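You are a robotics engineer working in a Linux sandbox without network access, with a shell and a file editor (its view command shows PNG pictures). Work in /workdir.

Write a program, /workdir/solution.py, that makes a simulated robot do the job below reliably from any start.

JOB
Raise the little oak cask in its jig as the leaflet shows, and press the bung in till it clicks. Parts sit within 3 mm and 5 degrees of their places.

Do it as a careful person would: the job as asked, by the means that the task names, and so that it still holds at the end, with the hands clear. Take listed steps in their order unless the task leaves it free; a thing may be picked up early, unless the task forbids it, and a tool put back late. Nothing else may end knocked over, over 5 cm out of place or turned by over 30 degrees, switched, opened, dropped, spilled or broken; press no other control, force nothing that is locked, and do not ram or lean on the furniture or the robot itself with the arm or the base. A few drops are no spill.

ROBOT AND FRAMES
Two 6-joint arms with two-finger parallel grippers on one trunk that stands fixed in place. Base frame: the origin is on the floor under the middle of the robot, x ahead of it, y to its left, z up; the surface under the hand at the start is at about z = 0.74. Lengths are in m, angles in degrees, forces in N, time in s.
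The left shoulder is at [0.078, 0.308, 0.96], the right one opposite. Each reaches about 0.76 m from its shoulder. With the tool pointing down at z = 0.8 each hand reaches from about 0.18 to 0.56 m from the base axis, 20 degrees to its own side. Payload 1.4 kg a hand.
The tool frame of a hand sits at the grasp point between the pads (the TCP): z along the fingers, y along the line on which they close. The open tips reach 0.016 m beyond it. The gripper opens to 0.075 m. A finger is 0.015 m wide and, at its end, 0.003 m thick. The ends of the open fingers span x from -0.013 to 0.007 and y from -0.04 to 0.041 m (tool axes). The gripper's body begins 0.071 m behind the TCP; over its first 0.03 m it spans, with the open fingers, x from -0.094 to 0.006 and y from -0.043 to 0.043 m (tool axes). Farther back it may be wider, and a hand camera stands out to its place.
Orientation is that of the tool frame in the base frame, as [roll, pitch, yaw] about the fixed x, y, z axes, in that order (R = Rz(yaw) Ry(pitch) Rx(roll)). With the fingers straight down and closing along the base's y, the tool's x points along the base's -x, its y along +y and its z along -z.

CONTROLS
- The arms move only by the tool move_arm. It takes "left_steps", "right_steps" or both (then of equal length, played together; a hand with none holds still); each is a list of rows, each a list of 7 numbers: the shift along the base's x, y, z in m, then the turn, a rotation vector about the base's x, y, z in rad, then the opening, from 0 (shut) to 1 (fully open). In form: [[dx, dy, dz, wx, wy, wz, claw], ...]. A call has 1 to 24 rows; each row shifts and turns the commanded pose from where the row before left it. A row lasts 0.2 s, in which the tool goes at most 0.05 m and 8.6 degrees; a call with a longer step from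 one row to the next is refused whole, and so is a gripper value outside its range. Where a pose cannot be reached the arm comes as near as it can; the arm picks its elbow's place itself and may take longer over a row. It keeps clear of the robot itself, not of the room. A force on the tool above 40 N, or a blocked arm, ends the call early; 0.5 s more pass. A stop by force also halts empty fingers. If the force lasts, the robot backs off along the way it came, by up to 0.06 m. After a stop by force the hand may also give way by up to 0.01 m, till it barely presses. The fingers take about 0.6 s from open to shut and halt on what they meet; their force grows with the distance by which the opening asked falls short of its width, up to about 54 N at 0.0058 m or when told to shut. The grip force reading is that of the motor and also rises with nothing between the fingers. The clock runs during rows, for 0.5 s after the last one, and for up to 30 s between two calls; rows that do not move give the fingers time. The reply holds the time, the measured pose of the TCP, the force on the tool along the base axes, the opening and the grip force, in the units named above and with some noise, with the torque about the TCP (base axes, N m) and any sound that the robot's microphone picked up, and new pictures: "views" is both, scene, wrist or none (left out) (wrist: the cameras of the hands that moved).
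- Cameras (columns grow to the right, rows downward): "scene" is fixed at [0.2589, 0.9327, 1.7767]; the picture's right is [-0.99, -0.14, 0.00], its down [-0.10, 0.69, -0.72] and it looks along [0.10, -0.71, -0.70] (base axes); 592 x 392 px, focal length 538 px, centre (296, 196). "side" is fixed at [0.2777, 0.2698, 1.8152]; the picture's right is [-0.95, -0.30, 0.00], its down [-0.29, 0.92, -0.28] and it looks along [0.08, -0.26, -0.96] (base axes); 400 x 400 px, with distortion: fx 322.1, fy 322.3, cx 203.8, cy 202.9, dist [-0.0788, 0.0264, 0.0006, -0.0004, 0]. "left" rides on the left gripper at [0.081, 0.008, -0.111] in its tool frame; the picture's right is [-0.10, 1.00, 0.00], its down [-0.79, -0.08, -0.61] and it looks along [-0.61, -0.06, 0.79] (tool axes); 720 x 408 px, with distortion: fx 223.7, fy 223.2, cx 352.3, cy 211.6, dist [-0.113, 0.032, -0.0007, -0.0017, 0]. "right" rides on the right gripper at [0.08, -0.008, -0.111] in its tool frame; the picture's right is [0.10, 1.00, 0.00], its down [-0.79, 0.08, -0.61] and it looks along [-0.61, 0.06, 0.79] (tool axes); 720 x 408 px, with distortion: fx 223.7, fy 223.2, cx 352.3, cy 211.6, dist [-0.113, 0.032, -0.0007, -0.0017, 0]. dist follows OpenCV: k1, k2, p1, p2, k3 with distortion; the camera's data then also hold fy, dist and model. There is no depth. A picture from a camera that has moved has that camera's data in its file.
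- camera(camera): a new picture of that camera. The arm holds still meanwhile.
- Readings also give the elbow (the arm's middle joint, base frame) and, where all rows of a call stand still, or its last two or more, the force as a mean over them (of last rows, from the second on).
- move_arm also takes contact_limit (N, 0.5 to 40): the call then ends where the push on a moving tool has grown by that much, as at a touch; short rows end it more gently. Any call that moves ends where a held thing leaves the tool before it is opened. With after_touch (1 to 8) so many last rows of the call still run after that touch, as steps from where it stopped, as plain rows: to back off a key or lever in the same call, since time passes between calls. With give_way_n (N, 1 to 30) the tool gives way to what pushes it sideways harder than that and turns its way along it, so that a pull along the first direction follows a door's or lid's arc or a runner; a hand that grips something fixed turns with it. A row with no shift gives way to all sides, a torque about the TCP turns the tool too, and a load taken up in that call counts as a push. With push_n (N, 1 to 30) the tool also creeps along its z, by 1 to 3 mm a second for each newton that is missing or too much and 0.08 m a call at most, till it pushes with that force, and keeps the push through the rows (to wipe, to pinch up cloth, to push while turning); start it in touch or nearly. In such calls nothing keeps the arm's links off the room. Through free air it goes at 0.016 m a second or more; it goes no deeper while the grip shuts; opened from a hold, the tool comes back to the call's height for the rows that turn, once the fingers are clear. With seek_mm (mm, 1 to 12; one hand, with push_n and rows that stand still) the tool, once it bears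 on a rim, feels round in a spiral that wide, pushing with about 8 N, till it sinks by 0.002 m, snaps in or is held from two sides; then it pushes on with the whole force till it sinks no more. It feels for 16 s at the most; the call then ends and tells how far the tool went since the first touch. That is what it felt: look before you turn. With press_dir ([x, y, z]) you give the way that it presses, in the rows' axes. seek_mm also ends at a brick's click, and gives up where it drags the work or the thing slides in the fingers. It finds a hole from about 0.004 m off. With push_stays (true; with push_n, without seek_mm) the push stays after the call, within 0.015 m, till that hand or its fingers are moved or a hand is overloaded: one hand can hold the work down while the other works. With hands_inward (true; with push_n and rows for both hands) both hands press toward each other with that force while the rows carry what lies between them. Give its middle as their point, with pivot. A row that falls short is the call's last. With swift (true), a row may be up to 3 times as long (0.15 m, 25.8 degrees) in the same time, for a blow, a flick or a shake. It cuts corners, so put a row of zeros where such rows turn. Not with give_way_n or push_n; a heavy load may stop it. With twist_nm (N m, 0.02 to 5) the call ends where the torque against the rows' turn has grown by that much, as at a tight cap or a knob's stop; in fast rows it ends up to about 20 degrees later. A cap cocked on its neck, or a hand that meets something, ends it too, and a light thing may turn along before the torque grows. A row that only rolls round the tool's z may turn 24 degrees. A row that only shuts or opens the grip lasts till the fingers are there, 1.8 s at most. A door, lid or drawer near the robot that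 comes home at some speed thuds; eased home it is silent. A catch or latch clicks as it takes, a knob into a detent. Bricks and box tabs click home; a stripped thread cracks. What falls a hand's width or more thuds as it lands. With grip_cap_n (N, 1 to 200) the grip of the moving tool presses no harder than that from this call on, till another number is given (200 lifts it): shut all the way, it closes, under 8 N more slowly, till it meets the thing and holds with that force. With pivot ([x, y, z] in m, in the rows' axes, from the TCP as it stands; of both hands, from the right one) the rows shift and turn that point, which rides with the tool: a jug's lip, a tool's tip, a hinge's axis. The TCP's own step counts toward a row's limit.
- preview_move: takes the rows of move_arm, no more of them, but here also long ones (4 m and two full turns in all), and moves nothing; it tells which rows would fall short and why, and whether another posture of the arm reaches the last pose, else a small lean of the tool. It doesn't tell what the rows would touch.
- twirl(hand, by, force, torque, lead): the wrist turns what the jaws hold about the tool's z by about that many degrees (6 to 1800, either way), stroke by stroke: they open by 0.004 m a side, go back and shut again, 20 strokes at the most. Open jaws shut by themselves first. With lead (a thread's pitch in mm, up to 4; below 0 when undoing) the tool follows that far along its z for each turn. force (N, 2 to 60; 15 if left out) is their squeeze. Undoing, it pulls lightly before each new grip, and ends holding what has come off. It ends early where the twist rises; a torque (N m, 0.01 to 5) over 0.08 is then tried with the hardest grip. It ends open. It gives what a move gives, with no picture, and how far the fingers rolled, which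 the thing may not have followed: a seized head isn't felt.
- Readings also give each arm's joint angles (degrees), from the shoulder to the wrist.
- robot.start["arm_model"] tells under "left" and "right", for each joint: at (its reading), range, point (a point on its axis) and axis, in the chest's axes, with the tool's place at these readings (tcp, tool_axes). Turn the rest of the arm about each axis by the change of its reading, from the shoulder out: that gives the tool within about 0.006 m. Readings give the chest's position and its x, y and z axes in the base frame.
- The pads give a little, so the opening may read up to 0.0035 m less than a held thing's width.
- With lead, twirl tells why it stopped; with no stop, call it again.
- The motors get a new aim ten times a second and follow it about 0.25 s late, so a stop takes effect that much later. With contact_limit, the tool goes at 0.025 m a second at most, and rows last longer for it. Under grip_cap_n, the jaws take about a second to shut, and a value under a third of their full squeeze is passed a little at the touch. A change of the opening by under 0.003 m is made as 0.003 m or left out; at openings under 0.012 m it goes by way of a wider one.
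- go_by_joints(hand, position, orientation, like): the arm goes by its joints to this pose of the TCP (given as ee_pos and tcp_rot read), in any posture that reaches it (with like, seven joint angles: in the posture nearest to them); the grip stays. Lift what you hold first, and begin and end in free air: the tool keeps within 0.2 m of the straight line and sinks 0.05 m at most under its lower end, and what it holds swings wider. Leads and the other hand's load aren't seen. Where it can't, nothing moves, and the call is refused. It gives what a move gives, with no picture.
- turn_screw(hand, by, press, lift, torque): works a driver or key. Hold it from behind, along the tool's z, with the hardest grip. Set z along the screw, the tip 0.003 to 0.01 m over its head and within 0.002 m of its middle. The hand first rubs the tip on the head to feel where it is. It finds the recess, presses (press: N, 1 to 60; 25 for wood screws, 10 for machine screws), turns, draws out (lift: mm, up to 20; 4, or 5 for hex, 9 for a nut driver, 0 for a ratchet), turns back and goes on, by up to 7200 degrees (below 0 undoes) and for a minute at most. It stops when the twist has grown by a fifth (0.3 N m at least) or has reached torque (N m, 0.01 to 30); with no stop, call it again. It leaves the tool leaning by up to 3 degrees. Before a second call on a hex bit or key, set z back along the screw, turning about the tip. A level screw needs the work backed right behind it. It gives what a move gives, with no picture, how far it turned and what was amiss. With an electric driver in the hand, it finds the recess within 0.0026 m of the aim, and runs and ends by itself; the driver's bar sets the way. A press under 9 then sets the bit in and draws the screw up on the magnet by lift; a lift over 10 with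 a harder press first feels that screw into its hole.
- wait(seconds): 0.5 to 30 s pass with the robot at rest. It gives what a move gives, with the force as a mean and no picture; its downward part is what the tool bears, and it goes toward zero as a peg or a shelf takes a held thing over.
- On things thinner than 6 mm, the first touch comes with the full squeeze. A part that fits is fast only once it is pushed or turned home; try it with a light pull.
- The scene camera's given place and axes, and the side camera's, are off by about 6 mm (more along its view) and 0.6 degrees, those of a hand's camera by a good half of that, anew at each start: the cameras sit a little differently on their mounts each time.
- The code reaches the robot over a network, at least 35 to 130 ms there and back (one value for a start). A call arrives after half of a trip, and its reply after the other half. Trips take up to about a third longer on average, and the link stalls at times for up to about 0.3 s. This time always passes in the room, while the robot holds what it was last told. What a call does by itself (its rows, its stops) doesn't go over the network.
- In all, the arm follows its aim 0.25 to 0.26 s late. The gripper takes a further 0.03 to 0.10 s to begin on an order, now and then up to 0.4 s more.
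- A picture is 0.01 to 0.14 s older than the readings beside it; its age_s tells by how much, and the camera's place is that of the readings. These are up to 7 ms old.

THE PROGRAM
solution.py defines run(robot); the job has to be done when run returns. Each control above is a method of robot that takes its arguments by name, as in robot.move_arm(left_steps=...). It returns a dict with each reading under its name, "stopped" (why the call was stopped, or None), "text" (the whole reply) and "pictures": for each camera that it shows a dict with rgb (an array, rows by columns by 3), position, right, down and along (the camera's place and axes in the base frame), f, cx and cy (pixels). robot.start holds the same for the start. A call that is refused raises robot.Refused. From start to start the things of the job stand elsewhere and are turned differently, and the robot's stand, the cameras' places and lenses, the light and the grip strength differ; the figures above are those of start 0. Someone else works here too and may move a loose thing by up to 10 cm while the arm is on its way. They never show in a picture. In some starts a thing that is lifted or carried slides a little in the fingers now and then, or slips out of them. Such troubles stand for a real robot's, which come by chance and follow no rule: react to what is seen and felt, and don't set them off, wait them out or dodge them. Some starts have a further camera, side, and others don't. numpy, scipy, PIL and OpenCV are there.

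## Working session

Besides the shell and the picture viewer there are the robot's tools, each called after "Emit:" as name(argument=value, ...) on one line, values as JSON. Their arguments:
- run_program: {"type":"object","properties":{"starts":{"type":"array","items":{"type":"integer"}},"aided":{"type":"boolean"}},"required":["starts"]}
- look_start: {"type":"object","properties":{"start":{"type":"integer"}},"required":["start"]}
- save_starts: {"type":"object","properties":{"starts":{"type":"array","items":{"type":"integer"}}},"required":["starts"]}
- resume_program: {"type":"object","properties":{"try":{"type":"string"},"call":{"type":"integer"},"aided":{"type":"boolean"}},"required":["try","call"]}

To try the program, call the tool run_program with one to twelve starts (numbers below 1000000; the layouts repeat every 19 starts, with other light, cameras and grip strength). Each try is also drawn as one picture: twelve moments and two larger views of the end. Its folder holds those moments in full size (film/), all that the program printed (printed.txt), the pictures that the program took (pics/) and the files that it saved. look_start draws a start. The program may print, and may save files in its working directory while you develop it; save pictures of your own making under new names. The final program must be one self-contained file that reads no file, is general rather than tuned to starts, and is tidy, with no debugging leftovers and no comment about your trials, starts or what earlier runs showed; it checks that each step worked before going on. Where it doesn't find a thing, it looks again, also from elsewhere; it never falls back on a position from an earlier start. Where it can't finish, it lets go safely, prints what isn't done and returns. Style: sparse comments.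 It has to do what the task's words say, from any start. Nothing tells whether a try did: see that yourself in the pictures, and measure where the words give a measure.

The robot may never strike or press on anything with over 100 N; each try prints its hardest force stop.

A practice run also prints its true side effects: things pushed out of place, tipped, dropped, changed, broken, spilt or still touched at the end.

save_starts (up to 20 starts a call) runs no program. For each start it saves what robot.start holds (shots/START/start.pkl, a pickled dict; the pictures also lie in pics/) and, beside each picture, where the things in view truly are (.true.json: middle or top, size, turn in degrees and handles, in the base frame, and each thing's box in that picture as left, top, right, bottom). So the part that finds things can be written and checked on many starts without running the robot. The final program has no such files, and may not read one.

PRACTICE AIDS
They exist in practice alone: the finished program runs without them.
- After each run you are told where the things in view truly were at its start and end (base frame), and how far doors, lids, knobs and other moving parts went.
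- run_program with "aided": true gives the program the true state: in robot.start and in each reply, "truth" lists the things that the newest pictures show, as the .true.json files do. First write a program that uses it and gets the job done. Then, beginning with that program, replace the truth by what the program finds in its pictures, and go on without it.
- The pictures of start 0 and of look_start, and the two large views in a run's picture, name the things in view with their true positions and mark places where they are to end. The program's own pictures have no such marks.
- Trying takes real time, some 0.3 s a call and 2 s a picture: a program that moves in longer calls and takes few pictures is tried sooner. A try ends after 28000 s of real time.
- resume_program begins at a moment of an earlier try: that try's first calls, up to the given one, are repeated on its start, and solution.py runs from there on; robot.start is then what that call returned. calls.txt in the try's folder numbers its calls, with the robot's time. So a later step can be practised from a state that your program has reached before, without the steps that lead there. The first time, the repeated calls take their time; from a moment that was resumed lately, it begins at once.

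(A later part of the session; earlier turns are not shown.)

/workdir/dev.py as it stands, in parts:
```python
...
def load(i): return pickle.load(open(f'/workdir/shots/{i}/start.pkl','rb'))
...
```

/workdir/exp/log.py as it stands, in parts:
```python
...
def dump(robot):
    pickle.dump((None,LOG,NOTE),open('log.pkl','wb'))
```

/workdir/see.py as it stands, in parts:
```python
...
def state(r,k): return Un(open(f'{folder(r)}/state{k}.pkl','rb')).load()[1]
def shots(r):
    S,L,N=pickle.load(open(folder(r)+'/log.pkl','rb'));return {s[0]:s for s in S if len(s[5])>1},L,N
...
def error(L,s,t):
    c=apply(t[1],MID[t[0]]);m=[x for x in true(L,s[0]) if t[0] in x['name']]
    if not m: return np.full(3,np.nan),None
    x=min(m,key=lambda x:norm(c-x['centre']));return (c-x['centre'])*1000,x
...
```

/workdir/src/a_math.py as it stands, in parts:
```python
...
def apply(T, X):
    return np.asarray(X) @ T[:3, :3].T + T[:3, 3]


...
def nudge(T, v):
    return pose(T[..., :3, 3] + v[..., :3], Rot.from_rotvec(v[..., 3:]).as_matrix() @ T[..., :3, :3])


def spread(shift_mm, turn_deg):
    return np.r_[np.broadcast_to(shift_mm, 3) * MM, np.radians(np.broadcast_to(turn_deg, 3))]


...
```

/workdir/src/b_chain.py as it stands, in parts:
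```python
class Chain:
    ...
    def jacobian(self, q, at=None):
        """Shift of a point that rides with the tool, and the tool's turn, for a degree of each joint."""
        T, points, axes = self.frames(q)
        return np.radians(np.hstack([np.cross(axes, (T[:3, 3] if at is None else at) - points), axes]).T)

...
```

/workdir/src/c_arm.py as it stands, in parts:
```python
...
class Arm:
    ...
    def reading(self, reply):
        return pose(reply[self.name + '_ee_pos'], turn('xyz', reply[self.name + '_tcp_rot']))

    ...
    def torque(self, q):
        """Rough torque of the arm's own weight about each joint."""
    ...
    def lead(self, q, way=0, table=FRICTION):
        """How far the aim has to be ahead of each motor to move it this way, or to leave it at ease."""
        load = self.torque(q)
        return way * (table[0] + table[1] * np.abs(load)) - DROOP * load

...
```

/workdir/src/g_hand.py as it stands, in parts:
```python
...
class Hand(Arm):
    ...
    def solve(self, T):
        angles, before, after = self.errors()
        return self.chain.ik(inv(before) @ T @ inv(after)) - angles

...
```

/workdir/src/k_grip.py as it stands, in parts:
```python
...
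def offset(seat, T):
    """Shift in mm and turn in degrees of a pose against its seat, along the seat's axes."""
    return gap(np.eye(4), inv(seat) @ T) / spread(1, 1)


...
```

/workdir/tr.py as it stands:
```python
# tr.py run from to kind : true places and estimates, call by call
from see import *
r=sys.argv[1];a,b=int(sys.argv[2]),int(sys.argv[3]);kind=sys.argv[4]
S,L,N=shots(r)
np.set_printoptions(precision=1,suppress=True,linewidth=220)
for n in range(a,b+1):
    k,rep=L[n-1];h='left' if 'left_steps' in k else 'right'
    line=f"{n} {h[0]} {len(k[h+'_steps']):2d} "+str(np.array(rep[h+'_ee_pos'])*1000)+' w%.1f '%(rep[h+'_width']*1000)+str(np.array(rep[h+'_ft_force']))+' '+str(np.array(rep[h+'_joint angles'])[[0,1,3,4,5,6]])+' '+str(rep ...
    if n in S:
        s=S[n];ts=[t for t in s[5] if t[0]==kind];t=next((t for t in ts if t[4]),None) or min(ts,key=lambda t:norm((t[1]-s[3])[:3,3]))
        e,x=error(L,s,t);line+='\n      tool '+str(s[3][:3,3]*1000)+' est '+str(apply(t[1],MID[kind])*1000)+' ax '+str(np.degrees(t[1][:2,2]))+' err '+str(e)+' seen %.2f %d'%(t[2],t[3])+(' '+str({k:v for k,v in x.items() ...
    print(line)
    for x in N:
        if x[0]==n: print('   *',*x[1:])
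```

Emit:
run_program(starts=[8], aided=true)

```text
start 8: the program ran to its end; ended at 14 s after 8 calls; force stops 0; side effects: none; picture: runs/025_start8/film.png
truly, at the start (base frame, m): small hoop middle [0.398, 0.167, 0.748], turned -97.0 degrees; large hoop middle [0.394, -0.239, 0.747], turned -94.0 degrees; large hoop middle [0.395, 0.339, 0.747], turned -96.0 degrees; small hoop middle [0.404, -0.379, 0.748], turned -89.0 degrees; cask bottom middle [0.436, 0.021, 0.757], turned -85.0 degrees; oak stave middle [0.508, 0.092, 0.818], turned -90.0 degrees; oak stave middle [0.508, 0.148, 0.818], turned -90.0 degrees; oak stave middle [0.508, 0.204, 0.818], turned -90.0 degrees; oak stave middle [0.508, 0.26, 0.818], turned -90.0 degrees; oak stave middle [0.508, 0.316, 0.818], turned -90.0 degrees; oak stave middle [0.508, -0.192, 0.818], turned -90.0 degrees; oak stave middle [0.508, -0.248, 0.818], turned -90.0 degrees; oak stave middle [0.508, -0.304, 0.818], turned -90.0 degrees; oak stave middle [0.508, -0.36, 0.818], turned -90.0 degrees; cask head middle [0.396, -0.101, 0.754], turned -82.0 degrees; bung middle [0.521, -0.479, 0.754], turned -76.0 degrees
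truly, at the end (base frame, m): small hoop middle [0.398, 0.167, 0.748], turned -97.0 degrees; large hoop middle [0.394, -0.239, 0.747], turned -94.0 degrees; large hoop middle [0.395, 0.339, 0.747], turned -96.0 degrees; small hoop middle [0.404, -0.379, 0.748], turned -89.0 degrees; cask bottom middle [0.436, 0.021, 0.757], turned -85.0 degrees; oak stave middle [0.508, 0.092, 0.818], turned -90.0 degrees; oak stave middle [0.508, 0.148, 0.818], turned -90.0 degrees; oak stave middle [0.508, 0.204, 0.818], turned -90.0 degrees; oak stave middle [0.508, 0.26, 0.818], turned -90.0 degrees; oak stave middle [0.508, 0.316, 0.818], turned -90.0 degrees; oak stave middle [0.508, -0.192, 0.818], turned -90.0 degrees; oak stave middle [0.508, -0.248, 0.818], turned -90.0 degrees; oak stave middle [0.508, -0.304, 0.818], turned -90.0 degrees; oak stave middle [0.508, -0.36, 0.818], turned -90.0 degrees; cask head middle [0.396, -0.101, 0.754], turned -82.0 degrees; bung middle [0.521, -0.479, 0.754], turned -76.0 degrees
1.6 None | time_s: 1.6 | ["left joints allow a turn about the tool's z of: [90.0, -150.0]"] [-24.5, 6.0, 0.0, 87.6, 86.4, 90.4, -24.1] [0.2849, 0.4239, 1.0266]
6.2 None | time_s: 6.2 | ['left hand out of reach, approached as far as the arm can: row 20 (row 20: joint 4, 6 at its end (1 is at the shoulder); short by 0.003 m and 4.0 degrees)', "left joints allow a turn about the tool's z of: [250.0, 0.0]"] [-38.5, -7.2, 0.0, 100.3, 87.0, 89.7, 115.9] [0.2836, 0.4263, 1.0285]
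7.4 None | time_s: 7.4 | ["left joints allow a turn about the tool's z of: [250.0, 0.0]"] [-38.5, -7.3, 0.0, 100.5, 87.0, 89.6, 117.1] [0.2834, 0.4265, 1.0282]
8.4 None | time_s: 8.4 | ["left joints allow a turn about the tool's z of: [230.0, -10.0]"] [-39.5, -5.9, 0.0, 99.8, 87.0, 89.5, 103.4] [0.2793, 0.4232, 1.0255]
10.6 None | time_s: 10.6 | ["left joints allow a turn about the tool's z of: [170.0, -80.0]"] [-36.9, 4.5, 0.0, 89.2, 87.2, 89.5, 42.5] [0.2809, 0.4271, 1.0277]
11.5 None | time_s: 11.5 | ['left hand out of reach, approached as far as the arm can: row 1 (row 1: joint 4 at its end (1 is at the shoulder); short by 0.019 m and 0.0 degrees)', "left joints allow a turn about the tool's z of: [170.0, -80.0]"] [-36.7, 4.7, 0.0, 88.8, 87.3, 89.5, 40.7] [0.2809, 0.427, 1.0284]
12.7 None | time_s: 12.7 | ["left joints allow a turn about the tool's z of: [170.0, -80.0]"] [-36.7, 4.7, 0.0, 88.8, 87.3, 89.5, 40.7] [0.2809, 0.4269, 1.0285]
13.7 None | time_s: 13.7 | ["left joints allow a turn about the tool's z of: [170.0, -80.0]"] [-36.7, 4.6, 0.0, 96.8, 80.6, 89.5, 40.6] [0.2796, 0.4262, 0.9948]
```

```bash
cd /workdir && export OMP_NUM_THREADS=1 && cat > t15.py <<'E'
from see import *
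np.set_printoptions(precision=1,suppress=True,linewidth=250)
# how a stave turns when gripped
rows=[]
for d in sorted(glob.glob('runs/'+sys.argv[1]+'_*')):
    r=d[5:];S,L,N=shots(r)
    for i,x in enumerate(N):
        if x[1]=='grip' and x[2]=='stave' and N[i+1][1]=='held':
            s0=S[max(k for k in S if k<=x[0])];s1=S[N[i+1][0]]
            j=next(j for j,t in enumerate(s1[5]) if t[4]);t0,t1=s0[5][j],s1[5][j]
            g0,g1=inv(t0[1])@s0[3],inv(t1[1])@s1[3]
            side=np.sign(g1[1,2]);lean=np.degrees(np.arccos(-g1[2,2]))
            yaw=lambda g:np.degrees(np.arctan(g[1,1]/g[0,1]))
            tip=lambda g:apply(g,(0.0015,0,0.016))*1000
            x1=error(L,s1,t1)[1]
            rows.append((lean,side,tip(g0)[1]*side,tip(g0)[2],yaw(g0)*side,yaw(g1)*side,x1['yaw']+90 if x1 else np.nan,x[4]*1000,offset(t0[1],t1[1])[2]))
            print(r,x[0],s0[1][0],np.array(rows[-1]),N[i+2][1:3] if N[i+2][1]=='setback' else '')
E
python3 t15.py 024 | sort -k4,5 | cut -c5-140
```

```text
start4 279 r [ 25.5   1.    2.6 128.8  -0.2  -0.9  -1.    8.6  22.1] 
start15 499 r [ 25.6  -1.    2.9 129.5  -0.1   2.9   2.    8.6  21.6] 
start0 290 r [ 25.9   1.    2.4 128.2  -0.1  -0.4   0.    8.4  23.7] 
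start10 322 r [ 28.3   1.    3.8 131.2   0.3   4.1  -6.    8.4   7. ] ('setback', 'it is jammed, or barely in the fingers')
start10 371 r [ 28.4   1.    2.  130.6  -0.1   1.9  -7.    9.    1.5] ('setback', 'it is jammed, or barely in the fingers')
start6 507 r [ 28.5  -1.    3.7 130.6  -0.3   0.3   2.    8.3  19.8] 
start11 428 r [ 28.8   1.    2.7 130.1  -0.1  -1.1   1.    8.4  21.2] 
start8 347 r [ 28.8   1.    2.3 130.4   0.2  -2.6   3.    8.1  21.6] 
start10 356 r [ 29.3   1.    3.3 130.    0.3   3.2  -7.    8.4   2.1] ('setback', 'it is jammed, or barely in the fingers')
start13 320 r [ 29.6   1.    2.1 130.5  -0.2  -1.1   0.    8.5  21.9] 
start11 339 l [ 31.5  -1.    4.  130.5  -0.4   0.7   2.    8.5  21.4] 
start10 337 r [ 31.7   1.    3.8 131.1  -0.1   2.9  -6.    8.4   1.2] ('setback', 'it is jammed, or barely in the fingers')
start11 617 r [ 31.7  -1.    3.5 130.8  -0.    0.2   1.    8.4  20.5] 
start15 212 l [ 31.8  -1.    3.3 131.6   0.2   0.2   1.    8.6  24. ] 
start10 386 r [ 32.    1.    3.4 130.6  -0.3   1.6  -6.    8.7   1.9] ('setback', 'it is jammed, or barely in the fingers')
start4 190 l [ 32.4  -1.    4.2 130.8  -0.2   0.3   1.    8.5  21.5] 
start15 311 r [ 32.5   1.    3.8 131.2   0.1   0.4  -1.    8.3  18.8] 
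start6 299 r [ 32.7   1.    4.  129.2   0.4  -0.3  -1.    8.7  22.4] 
start10 226 l [ 32.9  -1.    4.5 130.4   0.1   0.7   1.    8.4  19.7] 
start0 525 r [ 34.   -1.    4.1 129.8  -0.4  -0.6  -1.    8.4  23.4] 
start0 629 r [ 34.2  -1.    5.8 130.    0.3   0.7   1.    8.4  24.2] 
start4 391 r [ 34.7  -1.    4.3 131.2  -0.4   1.9   2.    8.5  20.2] 
start11 519 r [ 34.8  -1.    5.3 131.3  -0.    0.4   2.    8.4   5.3] ('setback', 'it is jammed, or barely in the fingers')
start13 217 l [ 34.8  -1.    5.2 130.7   0.1   0.3   0.    8.5  20.4] 
start13 485 l [ 34.8   1.    5.4 130.6  -0.8   1.4  -2.    8.3  17.7] 
start15 449 l [ 35.1   1.    5.5 131.3   0.1   0.4  -3.    8.3  23.1] 
start6 448 l [ 35.1   1.    4.4 130.9  -0.3  -0.   -1.    8.2  21.5] 
start11 567 l [ 35.3   1.    4.4 130.9  -0.4   1.    0.    8.8  22.4] 
start11 534 r [ 35.6  -1.    4.4 130.9  -0.1   1.    1.    8.5  22.4] 
start13 426 r [ 35.6  -1.    5.2 129.4   0.1   0.    2.    8.7  21.9] 
start6 389 r [ 35.7  -1.    4.1 131.1  -0.1   0.7   2.    8.2  19.5] 
start4 435 l [ 35.8   1.    4.8 131.1  -0.1   0.9  -1.    8.4  24.1] 
start15 398 r [ 36.3  -1.    5.1 131.   -0.   -0.1   3.    8.3  19.4] 
start4 485 r [ 37.7  -1.    4.8 131.6  -0.    2.1   1.    8.5  20.1] 
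start0 574 l [ 38.2   1.    5.8 129.1  -0.4  -0.8  -1.    8.7  23. ] 
start4 238 r [ 40.4   1.    6.3 131.9  -0.    1.3  -1.    8.5  20.7] 
start0 245 r [ 40.6   1.    6.4 131.7   0.1  -0.2   0.    8.4  19.7] 
start15 539 l [ 40.8   1.    6.1 131.1  -0.2   1.9  -2.    8.6  20. ] 
start6 249 r [ 40.9   1.    6.5 129.5  -0.   -0.6   0.    8.8  20.8] 
start8 307 r [ 41.    1.    5.4 130.   -0.1  -2.6   3.    8.4  22.8] 
start10 269 r [ 43.6   1.    7.  130.5  -0.1   4.3  -5.    8.4  22.3] 
start15 264 r [ 43.8   1.    6.1 132.4  -0.1   1.1  -2.    8.3  20.1] 
start13 158 l [ 43.9  -1.    5.4 129.3  -0.1  -0.9  -1.    8.7  20.5] 
start11 389 r [ 44.    1.    6.5 131.5  -0.   -0.8  -1.    8.4  18.7] 
start8 165 l [ 44.   -1.    5.9 132.1   0.    0.6   1.    8.4  21.5] 
start4 143 l [ 44.1  -1.    6.7 129.4   0.3   1.1   1.    8.8  22. ] 
start6 565 l [ 44.1   1.    7.3 132.3  -0.    0.6  -2.    8.3  21.7] 
start0 144 l [ 44.2  -1.    6.6 130.5   0.6   1.1   1.    8.7  20.8] 
start11 658 l [ 44.2   1.    5.8 131.8   0.2   2.2  -1.    8.8  24.2] 
start15 157 l [ 44.2  -1.    6.7 132.4   0.1   1.6   2.    8.3  22.5] 
start10 166 l [ 44.3  -1.    6.1 131.3   0.3   0.7   1.    8.7  21.1] 
start11 208 l [ 44.3  -1.    7.  130.1  -0.5   1.2   2.    8.7  18.9] 
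start4 533 l [ 44.6   1.    6.1 132.2   0.1   0.5  -1.    8.5  21.6] 
start6 149 l [ 44.6  -1.    6.8 130.3   0.2   1.3   1.    8.8  21.8] 
start13 273 r [ 44.8   1.    6.1 131.8   0.1  -0.   -1.    8.5  21.4] 
start4 338 l [ 46.3   1.    8.1 131.    0.8   0.2   1.    8.6  21.5] 
start13 369 l [ 46.4   1.    7.8 130.8  -0.5   0.5  -1.    8.5  20.1] 
start11 468 l [ 46.5   1.    7.3 131.6   0.4   1.1   0.    8.6  20.8] 
start15 346 l [ 47.1   1.    6.4 131.5   0.2   0.6  -1.    8.6  20.2] 
start6 337 l [ 47.9   1.    6.4 131.1  -0.2   0.9  -2.    8.7  20.2] 
start0 678 l [ 49.    1.    7.5 131.9  -0.3   1.5  -2.    8.7  23.7] 
start0 353 l [ 51.3   1.    8.6 131.4   1.   -2.2  -4.    8.1  20.2] 
start6 200 r [ 53.   -1.    7.8 131.4   0.1   0.3   0.    8.8  19.4] 
start8 255 r [ 53.5  -1.    8.9 130.1   0.    0.2  -2.    8.7  22.8] 
start0 196 r [ 54.3  -1.    9.6 130.7  -0.1   0.2   1.    8.7  20.5] 
```

```bash
cd /workdir && export OMP_NUM_THREADS=1 && tail -14 runs/024_start13/notes.txt | cut -c1-200; python3 tr.py 024_start13 488 530 stave | grep -v '^ *\*' | cut -c1-190
```

```text
469 let go stave 0.9076 89 [-0.  -0.2  0.   0.3  1.4 -0.9]
469 STEP 13 (220,) 156
469 plan 0.5996 left stave [510.7 150.4] lean 35 [ 0.  -1.5  0. ]
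485 grip stave [ 1.1  0.  -0.2 -0.  -0.3 -0. ] 0.0083
487 held stave 0.8738 110 0.0083 [  -0.6   -2.   145.3 -108.8  105.6   33.1]
488 way [0.1] [0.4 0.  0. ] [ 1.4 -0.  -3.7] [  7.   -0.7 -11. ] [52.1 52.4 63.2]
491 held stave 0.9105 83 0.0083 [  -0.8   -1.8  145.9 -109.6  104.9   33. ]
512 stair 21 [-1.3 -0.7 -0.4 -0.5 -0.8 -0.8] 0.9196
521 stair 13 [-0.1 -0.5  2.  -1.8 -0.5 -1.2] 0.8815
529 regained bottom 0.6188 0.8275 [ 1.4  0.5 -0.7  1.7 -3.   1.4]
529 stair 6 [ 1.4  0.8  1.8 -2.8 -0.6 -0.8] 0.9125
529 floor [-0.8  0.7] [ 0.7  0.2 -0. ] [ 1.4  0.4 -4.7]
533 let go stave 0.3597 61 [-0.3 -0.1 -0.   0.3 -0.2 -0.2]
533 FAIL Failed('a stave does not stand in its place') [('attempt', 1681), ('stand', 1563)]
488 l 10 [512.3 149.6 954.1] w8.3 [-0.7 -1.  -2.7] [ 11.4  40.3  57.4  71.2  56.1 -71.3] 
489 l 13 [463.4  37.7 996.3] w8.3 [-4.4  2.3 -2.8] [ 28.7  30.2  65.1  57.8  68.1 -39.4] 
490 l 12 [492.3 -57.4 971. ] w8.3 [-5.2  3.7 -2.6] [ 35.9  38.6  62.6  37.9  73.5 -15.1] 
491 l  1 [492.4 -57.3 971.1] w8.3 [-5.5  2.7 -2. ] [ 35.9  38.6  62.6  37.9  73.5 -15.1] 
      tool [493.6 -51.8 961.1] est [494.7 -63.3 885.9] ax [-3.4  5.7] err [-0.3  2.7 -0.1] seen 0.91 83 {'yaw': -62.0, 'tilt': 6, 'foot_top_z': [0.814, 0.958]}
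492 l 11 [499.8 -78.7 936.1] w8.3 [-5.3  5.5 -3. ] [38.9 48.5 51.2 42.8 81.7 -6.5] 
493 l  1 [499.8 -78.8 936.1] w8.3 [-5.5  5.7 -1.8] [38.9 48.5 51.2 42.8 81.7 -6.5] 
      tool [503.9 -69.7 926.4] est [502.3 -75.3 850.5] ax [-0.9  1. ] err [0.3 2.7 0.5] seen 0.91 116 {'yaw': -53.0, 'tilt': 1, 'foot_top_z': [0.78, 0.921]}
494 l  3 [501.  -80.9 929. ] w8.3 [ 0.4 -0.2 -1.2] [38.8 49.7 50.6 42.6 81.6 -5. ] 
495 l  3 [502.  -82.3 938.5] w8.3 [-4.6  2.9 -2.7] [38.8 49.1 50.  42.7 81.6 -4.5] 
496 l  3 [500.5 -78.9 931.5] w8.3 [-2.1  1.7 -1.1] [38.7 49.7 49.9 43.6 81.9 -4.6] 
497 l  3 [503.8 -81.  937. ] w8.3 [-5.9  4.1 -2.5] [38.7 49.6 49.2 43.3 81.9 -4.5] 
498 l  3 [500.5 -80.7 930.9] w8.3 [-2.6  2.7 -1.4] [38.8 50.2 49.1 44.1 81.9 -4.1] 
499 l  3 [503.3 -83.2 935.2] w8.3 [-2.3  0.6 -1. ] [38.9 50.2 48.5 43.6 81.9 -4.3] 
500 l  3 [502.5 -80.2 932.4] w8.3 [-4.4  4.1 -2.2] [38.7 50.5 48.3 44.5 81.9 -4.9] 
501 l  1 [502.6 -80.2 932.7] w8.3 [-3.4  4.1 -2.3] [38.7 50.5 48.2 44.5 81.9 -4.9] 
      tool [505.8 -71.7 922.2] est [503.  -77.1 846.3] ax [0.2 0.8] err [-0.   2.9  0.3] seen 0.91 116 {'yaw': -52.0, 'tilt': 1, 'foot_top_z': [0.776, 0.916]}
502 l  3 [504.6 -81.3 938.4] w8.3 [-3.7  3.  -2.8] [38.6 50.4 47.3 44.6 81.9 -4.1] 
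503 l  3 [504.4 -80.7 936.2] w8.3 [-2.4  0.9 -1.1] [38.6 50.7 47.2 44.9 81.9 -4.2] 
504 l  3 [506.2 -82.4 934.5] w8.3 [-5.1  4.  -2.5] [38.6 51.8 45.4 45.7 81.9 -4.1] 
505 l  3 [505.1 -80.9 937.6] w8.3 [-5.1  3.4 -1.7] [38.6 51.8 44.6 46.9 81.8 -4.1] 
506 l  3 [505.3 -80.7 936. ] w8.3 [-3.8  1.6 -1.9] [38.5 52.  44.6 46.9 81.9 -4.1] 
507 l  3 [505.  -80.7 932.1] w8.3 [ 1.5 -0.1  0.2] [38.5 52.4 44.5 46.9 81.9 -3.9] 
508 l  3 [504.9 -81.  937.6] w8.3 [-2.3  2.1 -1.8] [38.6 51.8 44.6 46.9 81.9 -4. ] 
509 l  1 [504.9 -81.1 937.6] w8.3 [-2.4  2.2 -1.6] [38.6 51.8 44.6 46.9 81.9 -4. ] 
      tool [507.4 -73.7 926.9] est [504.3 -79.5 851. ] ax [0.5 1. ] err [ 0.3  2.5 -0. ] seen 0.91 114 {'yaw': -51.0, 'tilt': 1, 'foot_top_z': [0.781, 0.921]}
510 l  3 [504.4 -81.6 933. ] w8.3 [-1.7  1.4 -0.9] [38.6 52.3 44.5 46.9 81.9 -4. ] 
511 l  3 [504.5 -81.3 932.9] w8.3 [-3.5  2.9 -2.2] [38.7 52.3 44.6 46.9 82.2 -4. ] 
512 l  1 [504.6 -81.4 933. ] w8.3 [-4.2  2.9 -2.7] [38.7 52.3 44.6 46.9 82.2 -4. ] 
      tool [507.6 -73.  922.7] est [504.3 -78.2 846.7] ax [0.7 0.4] err [0.3 1.8 0.7] seen 0.92 112 {'yaw': -51.0, 'tilt': 1, 'foot_top_z': [0.776, 0.917]}
513 l  1 [504.7 -81.4 933.1] w8.3 [-3.8  2.2 -3. ] [38.7 52.3 44.5 46.9 82.2 -4. ] 
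      tool [507.7 -73.  922.7] est [504.5 -78.1 846.7] ax [0.7 0.3] err [-0.5  1.9 -0.3] seen 0.91 115 {'yaw': -51.0, 'tilt': 1, 'foot_top_z': [0.776, 0.917]}
514 l  3 [507.  -83.3 924.8] w8.3 [-2.4  2.2 -2. ] [38.6 53.4 44.3 46.1 82.1 -3.2] 
515 l  3 [506.4 -83.5 931.7] w8.3 [-2.   1.  -1.4] [38.6 53.4 42.9 47.4 81.7 -3.6] 
516 l  3 [506.4 -83.7 926.2] w8.3 [ 0.6 -0.9 -0.7] [38.6 54.  42.8 47.4 81.7 -3.9] 
517 l  3 [504.2 -86.5 932.3] w8.3 [-3.4  2.9 -1.8] [39.2 53.9 41.7 48.3 82.5 -3.9] 
518 l  3 [505.3 -86.6 926. ] w8.3 [-5.7  4.  -2.8] [39.1 54.9 41.1 48.4 82.4 -4. ] 
519 l  3 [505.1 -85.9 932.9] w8.3 [ 2.1 -0.8  0.8] [39.1 54.9 39.5 49.8 82.4 -4.2] 
520 l  3 [504.6 -85.9 927.7] w8.3 [-0.9  0.5  0.2] [39.1 55.3 39.7 49.8 82.4 -4.2] 
521 l  1 [504.6 -85.9 927.8] w8.3 [-0.8  0.8 -0.8] [39.1 55.3 39.7 49.8 82.4 -4.2] 
      tool [508.2 -76.7 917.1] est [504.3 -80.4 841. ] ax [ 1.2 -0.8] err [0.3 2.6 0. ] seen 0.88 114 {'yaw': -51.0, 'tilt': 2, 'foot_top_z': [0.77, 0.912]}
522 l  1 [504.7 -85.9 927.9] w8.3 [-0.2  0.7 -0.9] [39.1 55.3 39.6 49.8 82.4 -4.2] 
      tool [508.2 -76.8 917.2] est [504.4 -80.6 841. ] ax [ 1.2 -0.8] err [0.4 2.4 0. ] seen 0.89 112 {'yaw': -51.0, 'tilt': 2, 'foot_top_z': [0.77, 0.912]}
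523 l  3 [506.5 -87.4 924.9] w8.3 [-5.5  3.5 -2. ] [39.1 55.4 40.4 48.6 82.6 -3.2] 
524 l  3 [507.4 -88.6 923.7] w8.3 [-5.7  5.4 -1.6] [39.2 57.7 36.  51.4 82.8 -3. ] 
525 l  3 [508.7 -86.7 914.7] w8.3 [ 5.4 -4.4  1.2] [38.9 59.  35.3 51.8 82.7 -3. ] 
526 l  3 [509.6 -86.5 928.5] w8.3 [-5.7  4.6 -3. ] [38.9 58.2 33.9 52.9 82.9 -3. ] 
527 l  3 [507.6 -86.8 921.2] w8.3 [ 4.  -3.7  1.2] [39.  59.4 32.9 53.8 82.7 -3.2] 
528 l  3 [506.4 -90.8 920.8] w8.3 [-3.   2.8 -2.2] [39.5 59.3 33.4 53.1 83.2 -2.7] 
529 l  1 [506.5 -90.9 921. ] w8.3 [-1.7  2.6 -1.8] [39.5 59.3 33.3 53.1 83.2 -2.7] 
      tool [510.7 -80.6 910. ] est [505.9 -83.6 833.8] ax [ 2.  -1.4] err [ 0.9  2.4 -0.2] seen 0.91 107 {'yaw': -50.0, 'tilt': 3, 'foot_top_z': [0.763, 0.905]}
530 l  1 [507.  -91.1 933.8] w8.3 [-7.3  5.6 -2. ] [39.5 59.7 29.8 55.5 83.2 -2.7] 
```

```bash
cd /workdir && export OMP_NUM_THREADS=1 && cat > t16.py <<'E'
from see import *
np.set_printoptions(precision=2,suppress=True,linewidth=250)
# is the commanded pose offset from the tracked aim?
import pickle
OUT=[]
for d in sorted(glob.glob('runs/'+sys.argv[1]+'_*')):
    r=d[5:];S,L,N=shots(r);job=state(r,0)
    for h in 'left','right':
        hand=getattr(job,h);aim=hand.aim;bias=getattr(state(r,2),h).bias;ch=hand.chain;segs=[[]];qprev=ch.ik(nudge(aim,-bias));mprev=hand.motor
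        for i,(k,rep) in enumerate(L):
            m=np.array(rep[h+'_joint angles'])[[0,1,3,4,5,6]]
            if h+'_steps' in k:
                qs=[qprev]
                for row in k[h+'_steps']: aim=nudge(aim,np.array(row[:6]));qs.append(ch.ik(nudge(aim,-bias)))
                qs=np.array(qs);qprev=qs[-1];rows=np.array(k[h+'_steps'])
                if len(rows)>=7 and np.abs(rows[-3:,:6]).max()<1e-9 and not rep['stopped']:
                    dq=np.diff(qs,axis=0)[:-3];way=np.sign(dq[-1]);mono=np.all(dq[-3:]*way>0,axis=0)&((m-mprev)*way>1.0)
                    pred=qs[-1]-hand.lead(m,way)
                    segs[-1].append((i+1,m-pred,mono,inv(ch.jacobian(m))*spread(1,1),way,m,hand.torque(m)))
            if rep['stopped']: aim=hand.reading(rep);segs.append([]);qprev=ch.ik(nudge(aim,-bias))
            mprev=m
        for s in segs:
            s=[x for x in s if np.isfinite(x[1]).all() and abs(x[1]).max()<6]
            if len(s)<6: continue
            A=np.vstack([x[3][x[2]] for x in s]);b=np.concatenate([x[1][x[2]] for x in s]);j=np.concatenate([np.flatnonzero(x[2]) for x in s])
            w=np.ones(len(b))
            for _ in range(5):
                x=np.linalg.solve(A.T@(A*w[:,None])+np.eye(6)*.01,A.T@(w*b));e=b-A@x;w=1/(1+(e/.5)**2)
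            print(r,h,s[0][0],len(s),'offset',x,'rms before',np.array([np.sqrt(np.mean(b[j==k]**2)) for k in range(6)]),'after',np.array([np.sqrt(np.mean(e[j==k]**2)) for k in range(6)]))
            OUT.append((r,h,s))
pickle.dump(OUT,open('t16.pkl','wb'))
E
python3 t16.py 024 2>&1 | cut -c5-200
```

```text
turn _methods._mean(a, axis=axis, dtype=dtype,
t = ret.dtype.type(ret / rcount)
start0 left 8 53 offset [-1.26  0.29 -0.04  0.05  0.04  0.12] rms before [0.14 0.5  0.8  0.52 0.21 0.22] after [0.15 0.28 0.48 0.43 0.21 0.32]
start0 left 824 12 offset [-0.93 -0.42  0.71 -0.06 -0.03  0.09] rms before [0.15 0.33 0.39 0.48 0.14 0.21] after [0.14 0.18 0.36 0.52 0.14 0.12]
start0 right 2 77 offset [-0.25  0.25  1.1  -0.09  0.2   0.09] rms before [0.12 0.35 0.87 0.75 0.23 0.21] after [0.11 0.31 0.49 0.45 0.21 0.21]
start0 right 810 16 offset [ 0.2  -0.01  1.35 -0.06 -0.18  0.11] rms before [0.14 0.24 0.38 0.24 0.13 0.15] after [0.12 0.22 0.27 0.26 0.15 0.14]
start10 left 8 37 offset [-1.09 -0.38 -0.2  -0.01  0.01 -0.19] rms before [0.21 0.34 0.75 0.54 0.22 0.26] after [0.23 0.24 0.55 0.47 0.2  0.29]
start10 right 2 52 offset [-1.16  0.36  1.08  0.   -0.06  0.12] rms before [0.15 0.79 0.57 0.29 0.12 0.21] after [0.13 0.83 0.36 0.28 0.12 0.2 ]
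start11 left 155 54 offset [-0.3   0.63  0.11  0.01 -0.05  0.25] rms before [0.11 0.42 0.84 0.51 0.23 0.23] after [0.14 0.28 0.56 0.43 0.24 0.2 ]
start11 right 2 20 offset [ 0.2  -0.13  0.77  0.01 -0.02 -0.04] rms before [0.16 0.2  0.26 0.26 0.12 0.18] after [0.16 0.18 0.19 0.25 0.13 0.18]
start11 right 80 9 offset [ 0.87  0.01  1.04  0.17 -0.07 -0.04] rms before [0.03 0.22 0.31 0.19 0.23 0.18] after [0.08 0.19 0.24 0.19 0.23 0.16]
start11 right 103 6 offset [ 1.04  0.36  0.66  0.31 -0.18  0.02] rms before [0.08 0.29 0.13 0.41 0.06 0.2 ] after [0.02 0.18 0.19 0.16 0.03 0.1 ]
start11 right 120 52 offset [ 0.04 -0.05  0.74 -0.06 -0.18 -0.18] rms before [0.09 0.47 0.6  0.38 0.2  0.17] after [0.09 0.39 0.48 0.35 0.16 0.29]
start11 right 713 47 offset [ 0.36 -0.32 -0.26  0.04 -0.01  0.01] rms before [0.08 0.18 0.33 0.29 0.2  0.16] after [0.1  0.2  0.27 0.29 0.22 0.16]
start13 left 9 64 offset [ 0.74 -0.45  0.76 -0.08  0.02 -0.08] rms before [0.2  0.46 0.91 0.52 0.23 0.26] after [0.19 0.37 0.68 0.43 0.23 0.31]
start13 right 3 34 offset [-0.14 -0.24  1.4  -0.07 -0.13 -0.06] rms before [0.15 0.28 0.44 0.41 0.14 0.15] after [0.14 0.25 0.39 0.38 0.14 0.16]
start15 left 8 54 offset [-0.24  0.    0.61 -0.01 -0.09 -0.24] rms before [0.17 0.33 0.56 0.43 0.18 0.21] after [0.17 0.25 0.48 0.37 0.18 0.26]
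start15 right 2 87 offset [ 0.72  0.32  0.45  0.06 -0.14 -0.02] rms before [0.14 0.31 0.55 0.5  0.24 0.23] after [0.14 0.31 0.51 0.5  0.25 0.22]
start4 left 8 51 offset [-0.75  0.22  0.26 -0.03  0.04  0.19] rms before [0.16 0.43 0.78 0.58 0.21 0.19] after [0.15 0.32 0.61 0.52 0.2  0.26]
start4 left 908 12 offset [-0.28 -0.38  1.79 -0.12 -0.33  0.06] rms before [0.14 0.39 0.4  0.32 0.12 0.21] after [0.13 0.16 0.37 0.24 0.07 0.17]
start4 right 2 83 offset [-0.31 -0.46 -0.61 -0.01  0.21  0.11] rms before [0.16 0.33 0.61 0.52 0.24 0.2 ] after [0.12 0.31 0.55 0.46 0.2  0.19]
start4 right 832 26 offset [ 3.46  0.99  3.7   0.36 -1.2   0.13] rms before [0.26 0.35 0.73 0.9  0.41 0.29] after [0.27 0.25 0.44 0.26 0.52 0.26]
start6 left 8 52 offset [ 0.1  -0.44  1.46 -0.05 -0.1  -0.36] rms before [0.17 0.66 0.99 0.85 0.47 0.39] after [0.18 0.69 0.65 0.6  0.39 0.48]
start6 right 2 90 offset [-0.47 -0.59  0.2  -0.03  0.2   0.23] rms before [0.22 0.3  0.61 0.52 0.24 0.23] after [0.18 0.26 0.51 0.38 0.22 0.27]
start6 right 832 11 offset [-1.96 -0.87 -3.16 -1.3   0.24  0.74] rms before [ nan 1.12 1.21 0.88  nan  nan] after [ nan 0.84 1.23 0.69  nan  nan]
start8 left 8 19 offset [ 0.35 -0.2   0.54  0.05 -0.07 -0.1 ] rms before [0.1  0.41 0.86 0.75 0.17 0.18] after [0.11 0.38 0.72 0.64 0.19 0.2 ]
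start8 left 380 21 offset [ 0.64  0.02  2.45 -0.16 -0.32  0.09] rms before [0.09 0.46 0.67 0.36 0.18 0.22] after [0.09 0.33 0.66 0.38 0.14 0.18]
start8 right 2 23 offset [ 0.64  0.38  0.65 -0.01  0.03  0.09] rms before [0.1  0.28 0.81 0.56 0.14 0.17] after [0.1  0.27 0.55 0.5  0.14 0.19]
start8 right 238 26 offset [ 0.25 -0.34  0.71  0.08 -0.05  0.02] rms before [0.1  0.23 0.47 0.41 0.18 0.19] after [0.16 0.22 0.43 0.4  0.19 0.22]
```

```bash
cd /workdir && export OMP_NUM_THREADS=1 && cat > t17.py <<'E'
import pickle,numpy as np
np.set_printoptions(precision=2,suppress=True,linewidth=250)
OUT=pickle.load(open('t16.pkl','rb'))
for r,h,s in OUT:
    if len(s)<30: continue
    rows=[];b=[];J=[]
    for n,e,mono,A,way,m,tq in s:
        for j in np.flatnonzero(mono):
            I=np.eye(6)[j]
            rows.append(np.r_[A[j,:3],I*way[j],I*tq[j],I*way[j]*abs(tq[j])]);b.append(e[j]);J.append(j)
    A,b,J=np.array(rows),np.array(b),np.array(J);out=[]
    for sig in [np.r_[[2]*3,[0]*18],np.r_[[2]*3,[.3]*6,[0]*12],np.r_[[2]*3,[.3]*6,[0,.1,.1,.3,.5,0],[0]*6],np.r_[[2]*3,[.3]*6,[0,.1,.1,.3,.5,0],[0,.05,.05,.3,.5,0]]]:
        w=np.ones(len(b));B=A*sig
        for _ in range(5):
            x=np.linalg.solve(B.T@(B*w[:,None])+np.eye(21)*.09,B.T@(w*b));e=b-B@x;w=1/(1+(e/.5)**2)
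        out.append(np.array([1.48*np.median(abs(e[J==k])) for k in (1,2,3)]))
    x=x*sig
    print(r[4:],h[0],np.array([1.48*np.median(abs(b[J==k])) for k in (1,2,3)]),*out,'|',x[:3],x[4:7],x[10:13],x[16:19])
E
python3 t17.py
```

```text
start0 l [0.52 0.92 0.47] [0.26 0.41 0.44] [0.29 0.41 0.42] [0.28 0.46 0.37] [0.28 0.44 0.35] | [-0.81 -0.45 -0.48] [ 0.04  0.01 -0.03] [-0.02  0.03  0.18] [-0.01 -0.01  0.2 ]
start0 r [0.3  0.86 0.82] [0.33 0.53 0.45] [0.35 0.53 0.43] [0.27 0.46 0.37] [0.28 0.46 0.36] | [0.1  0.08 1.12] [0.03 0.07 0.02] [ 0.01 -0.07  0.66] [-0.01  0.01 -0.09]
start10 l [0.35 0.57 0.42] [0.24 0.52 0.45] [0.24 0.5  0.35] [0.24 0.55 0.33] [0.23 0.55 0.34] | [-1.06  0.16 -0.52] [-0.05 -0.   -0.03] [-0.   -0.04  0.24] [0.01 0.01 0.25]
start10 r [0.68 0.56 0.33] [0.27 0.38 0.31] [0.29 0.42 0.27] [0.28 0.39 0.25] [0.28 0.39 0.25] | [-1.38  0.02  0.57] [ 0.03 -0.05 -0.03] [-0.   -0.02  0.1 ] [-0.01 -0.   -0.03]
start11 l [0.36 0.66 0.53] [0.29 0.74 0.45] [0.29 0.63 0.43] [0.28 0.61 0.4 ] [0.26 0.61 0.44] | [-1.19 -0.51 -0.28] [ 0.08 -0.06  0.05] [ 0.   -0.02  0.03] [-0.02 -0.01 -0.09]
start11 r [0.4  0.45 0.24] [0.42 0.55 0.3 ] [0.41 0.54 0.3 ] [0.36 0.48 0.26] [0.36 0.48 0.24] | [ 0.51  1.07 -0.89] [-0.05  0.03 -0.02] [-0.05  0.07 -0.11] [ 0.   -0.01 -0.08]
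start11 r [0.17 0.28 0.26] [0.13 0.25 0.24] [0.18 0.26 0.26] [0.15 0.19 0.25] [0.15 0.2  0.25] | [-0.18 -0.42 -0.69] [-0.04  0.02  0.03] [-0.   -0.07  0.25] [ 0.01 -0.01  0.05]
start13 l [0.45 0.78 0.65] [0.32 0.63 0.42] [0.32 0.58 0.41] [0.36 0.64 0.37] [0.35 0.62 0.36] | [ 0.98 -0.03  1.07] [ 0.1  -0.03 -0.08] [ 0.    0.03 -0.27] [-0.02  0.02  0.19]
start13 r [0.27 0.4  0.49] [0.21 0.36 0.41] [0.23 0.38 0.41] [0.25 0.36 0.39] [0.26 0.36 0.28] | [-0.71  0.09  1.26] [ 0.03 -0.06  0.08] [ 0.01 -0.01 -0.12] [-0.01 -0.01 -0.33]
start15 l [0.28 0.58 0.48] [0.35 0.54 0.37] [0.36 0.37 0.36] [0.37 0.39 0.38] [0.36 0.37 0.38] | [-0.11  1.22 -0.14] [-0.04  0.1  -0.02] [-0.   -0.04  0.23] [0.01 0.03 0.13]
start15 r [0.24 0.4  0.4 ] [0.29 0.36 0.42] [0.28 0.39 0.4 ] [0.28 0.37 0.4 ] [0.28 0.37 0.4 ] | [0.44 0.1  0.1 ] [0.1  0.   0.08] [-0.01  0.01 -0.34] [-0.01  0.    0.08]
start4 l [0.34 0.56 0.58] [0.26 0.64 0.52] [0.24 0.67 0.58] [0.28 0.64 0.53] [0.25 0.62 0.53] | [-1.07 -0.62 -0.01] [ 0.07 -0.06 -0.09] [ 0.   -0.03  0.26] [-0.01 -0.02  0.19]
start4 r [0.33 0.55 0.5 ] [0.35 0.51 0.47] [0.27 0.51 0.44] [0.22 0.46 0.45] [0.23 0.46 0.43] | [ 0.47 -0.87 -1.  ] [-0.12  0.04 -0.02] [-0.   -0.06  0.74] [ 0.   -0.01  0.11]
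start6 l [0.39 0.86 0.83] [0.33 0.69 0.48] [0.34 0.63 0.49] [0.27 0.6  0.44] [0.27 0.6  0.41] | [1.57 0.61 0.64] [-0.04  0.09  0.02] [-0.04  0.06 -0.06] [0.   0.   0.15]
start6 r [0.22 0.6  0.55] [0.28 0.49 0.38] [0.27 0.46 0.38] [0.24 0.41 0.36] [0.25 0.4  0.34] | [ 0.35 -1.09  0.56] [-0.05  0.03 -0.06] [ 0.01 -0.04  0.35] [0.   0.01 0.16]
```

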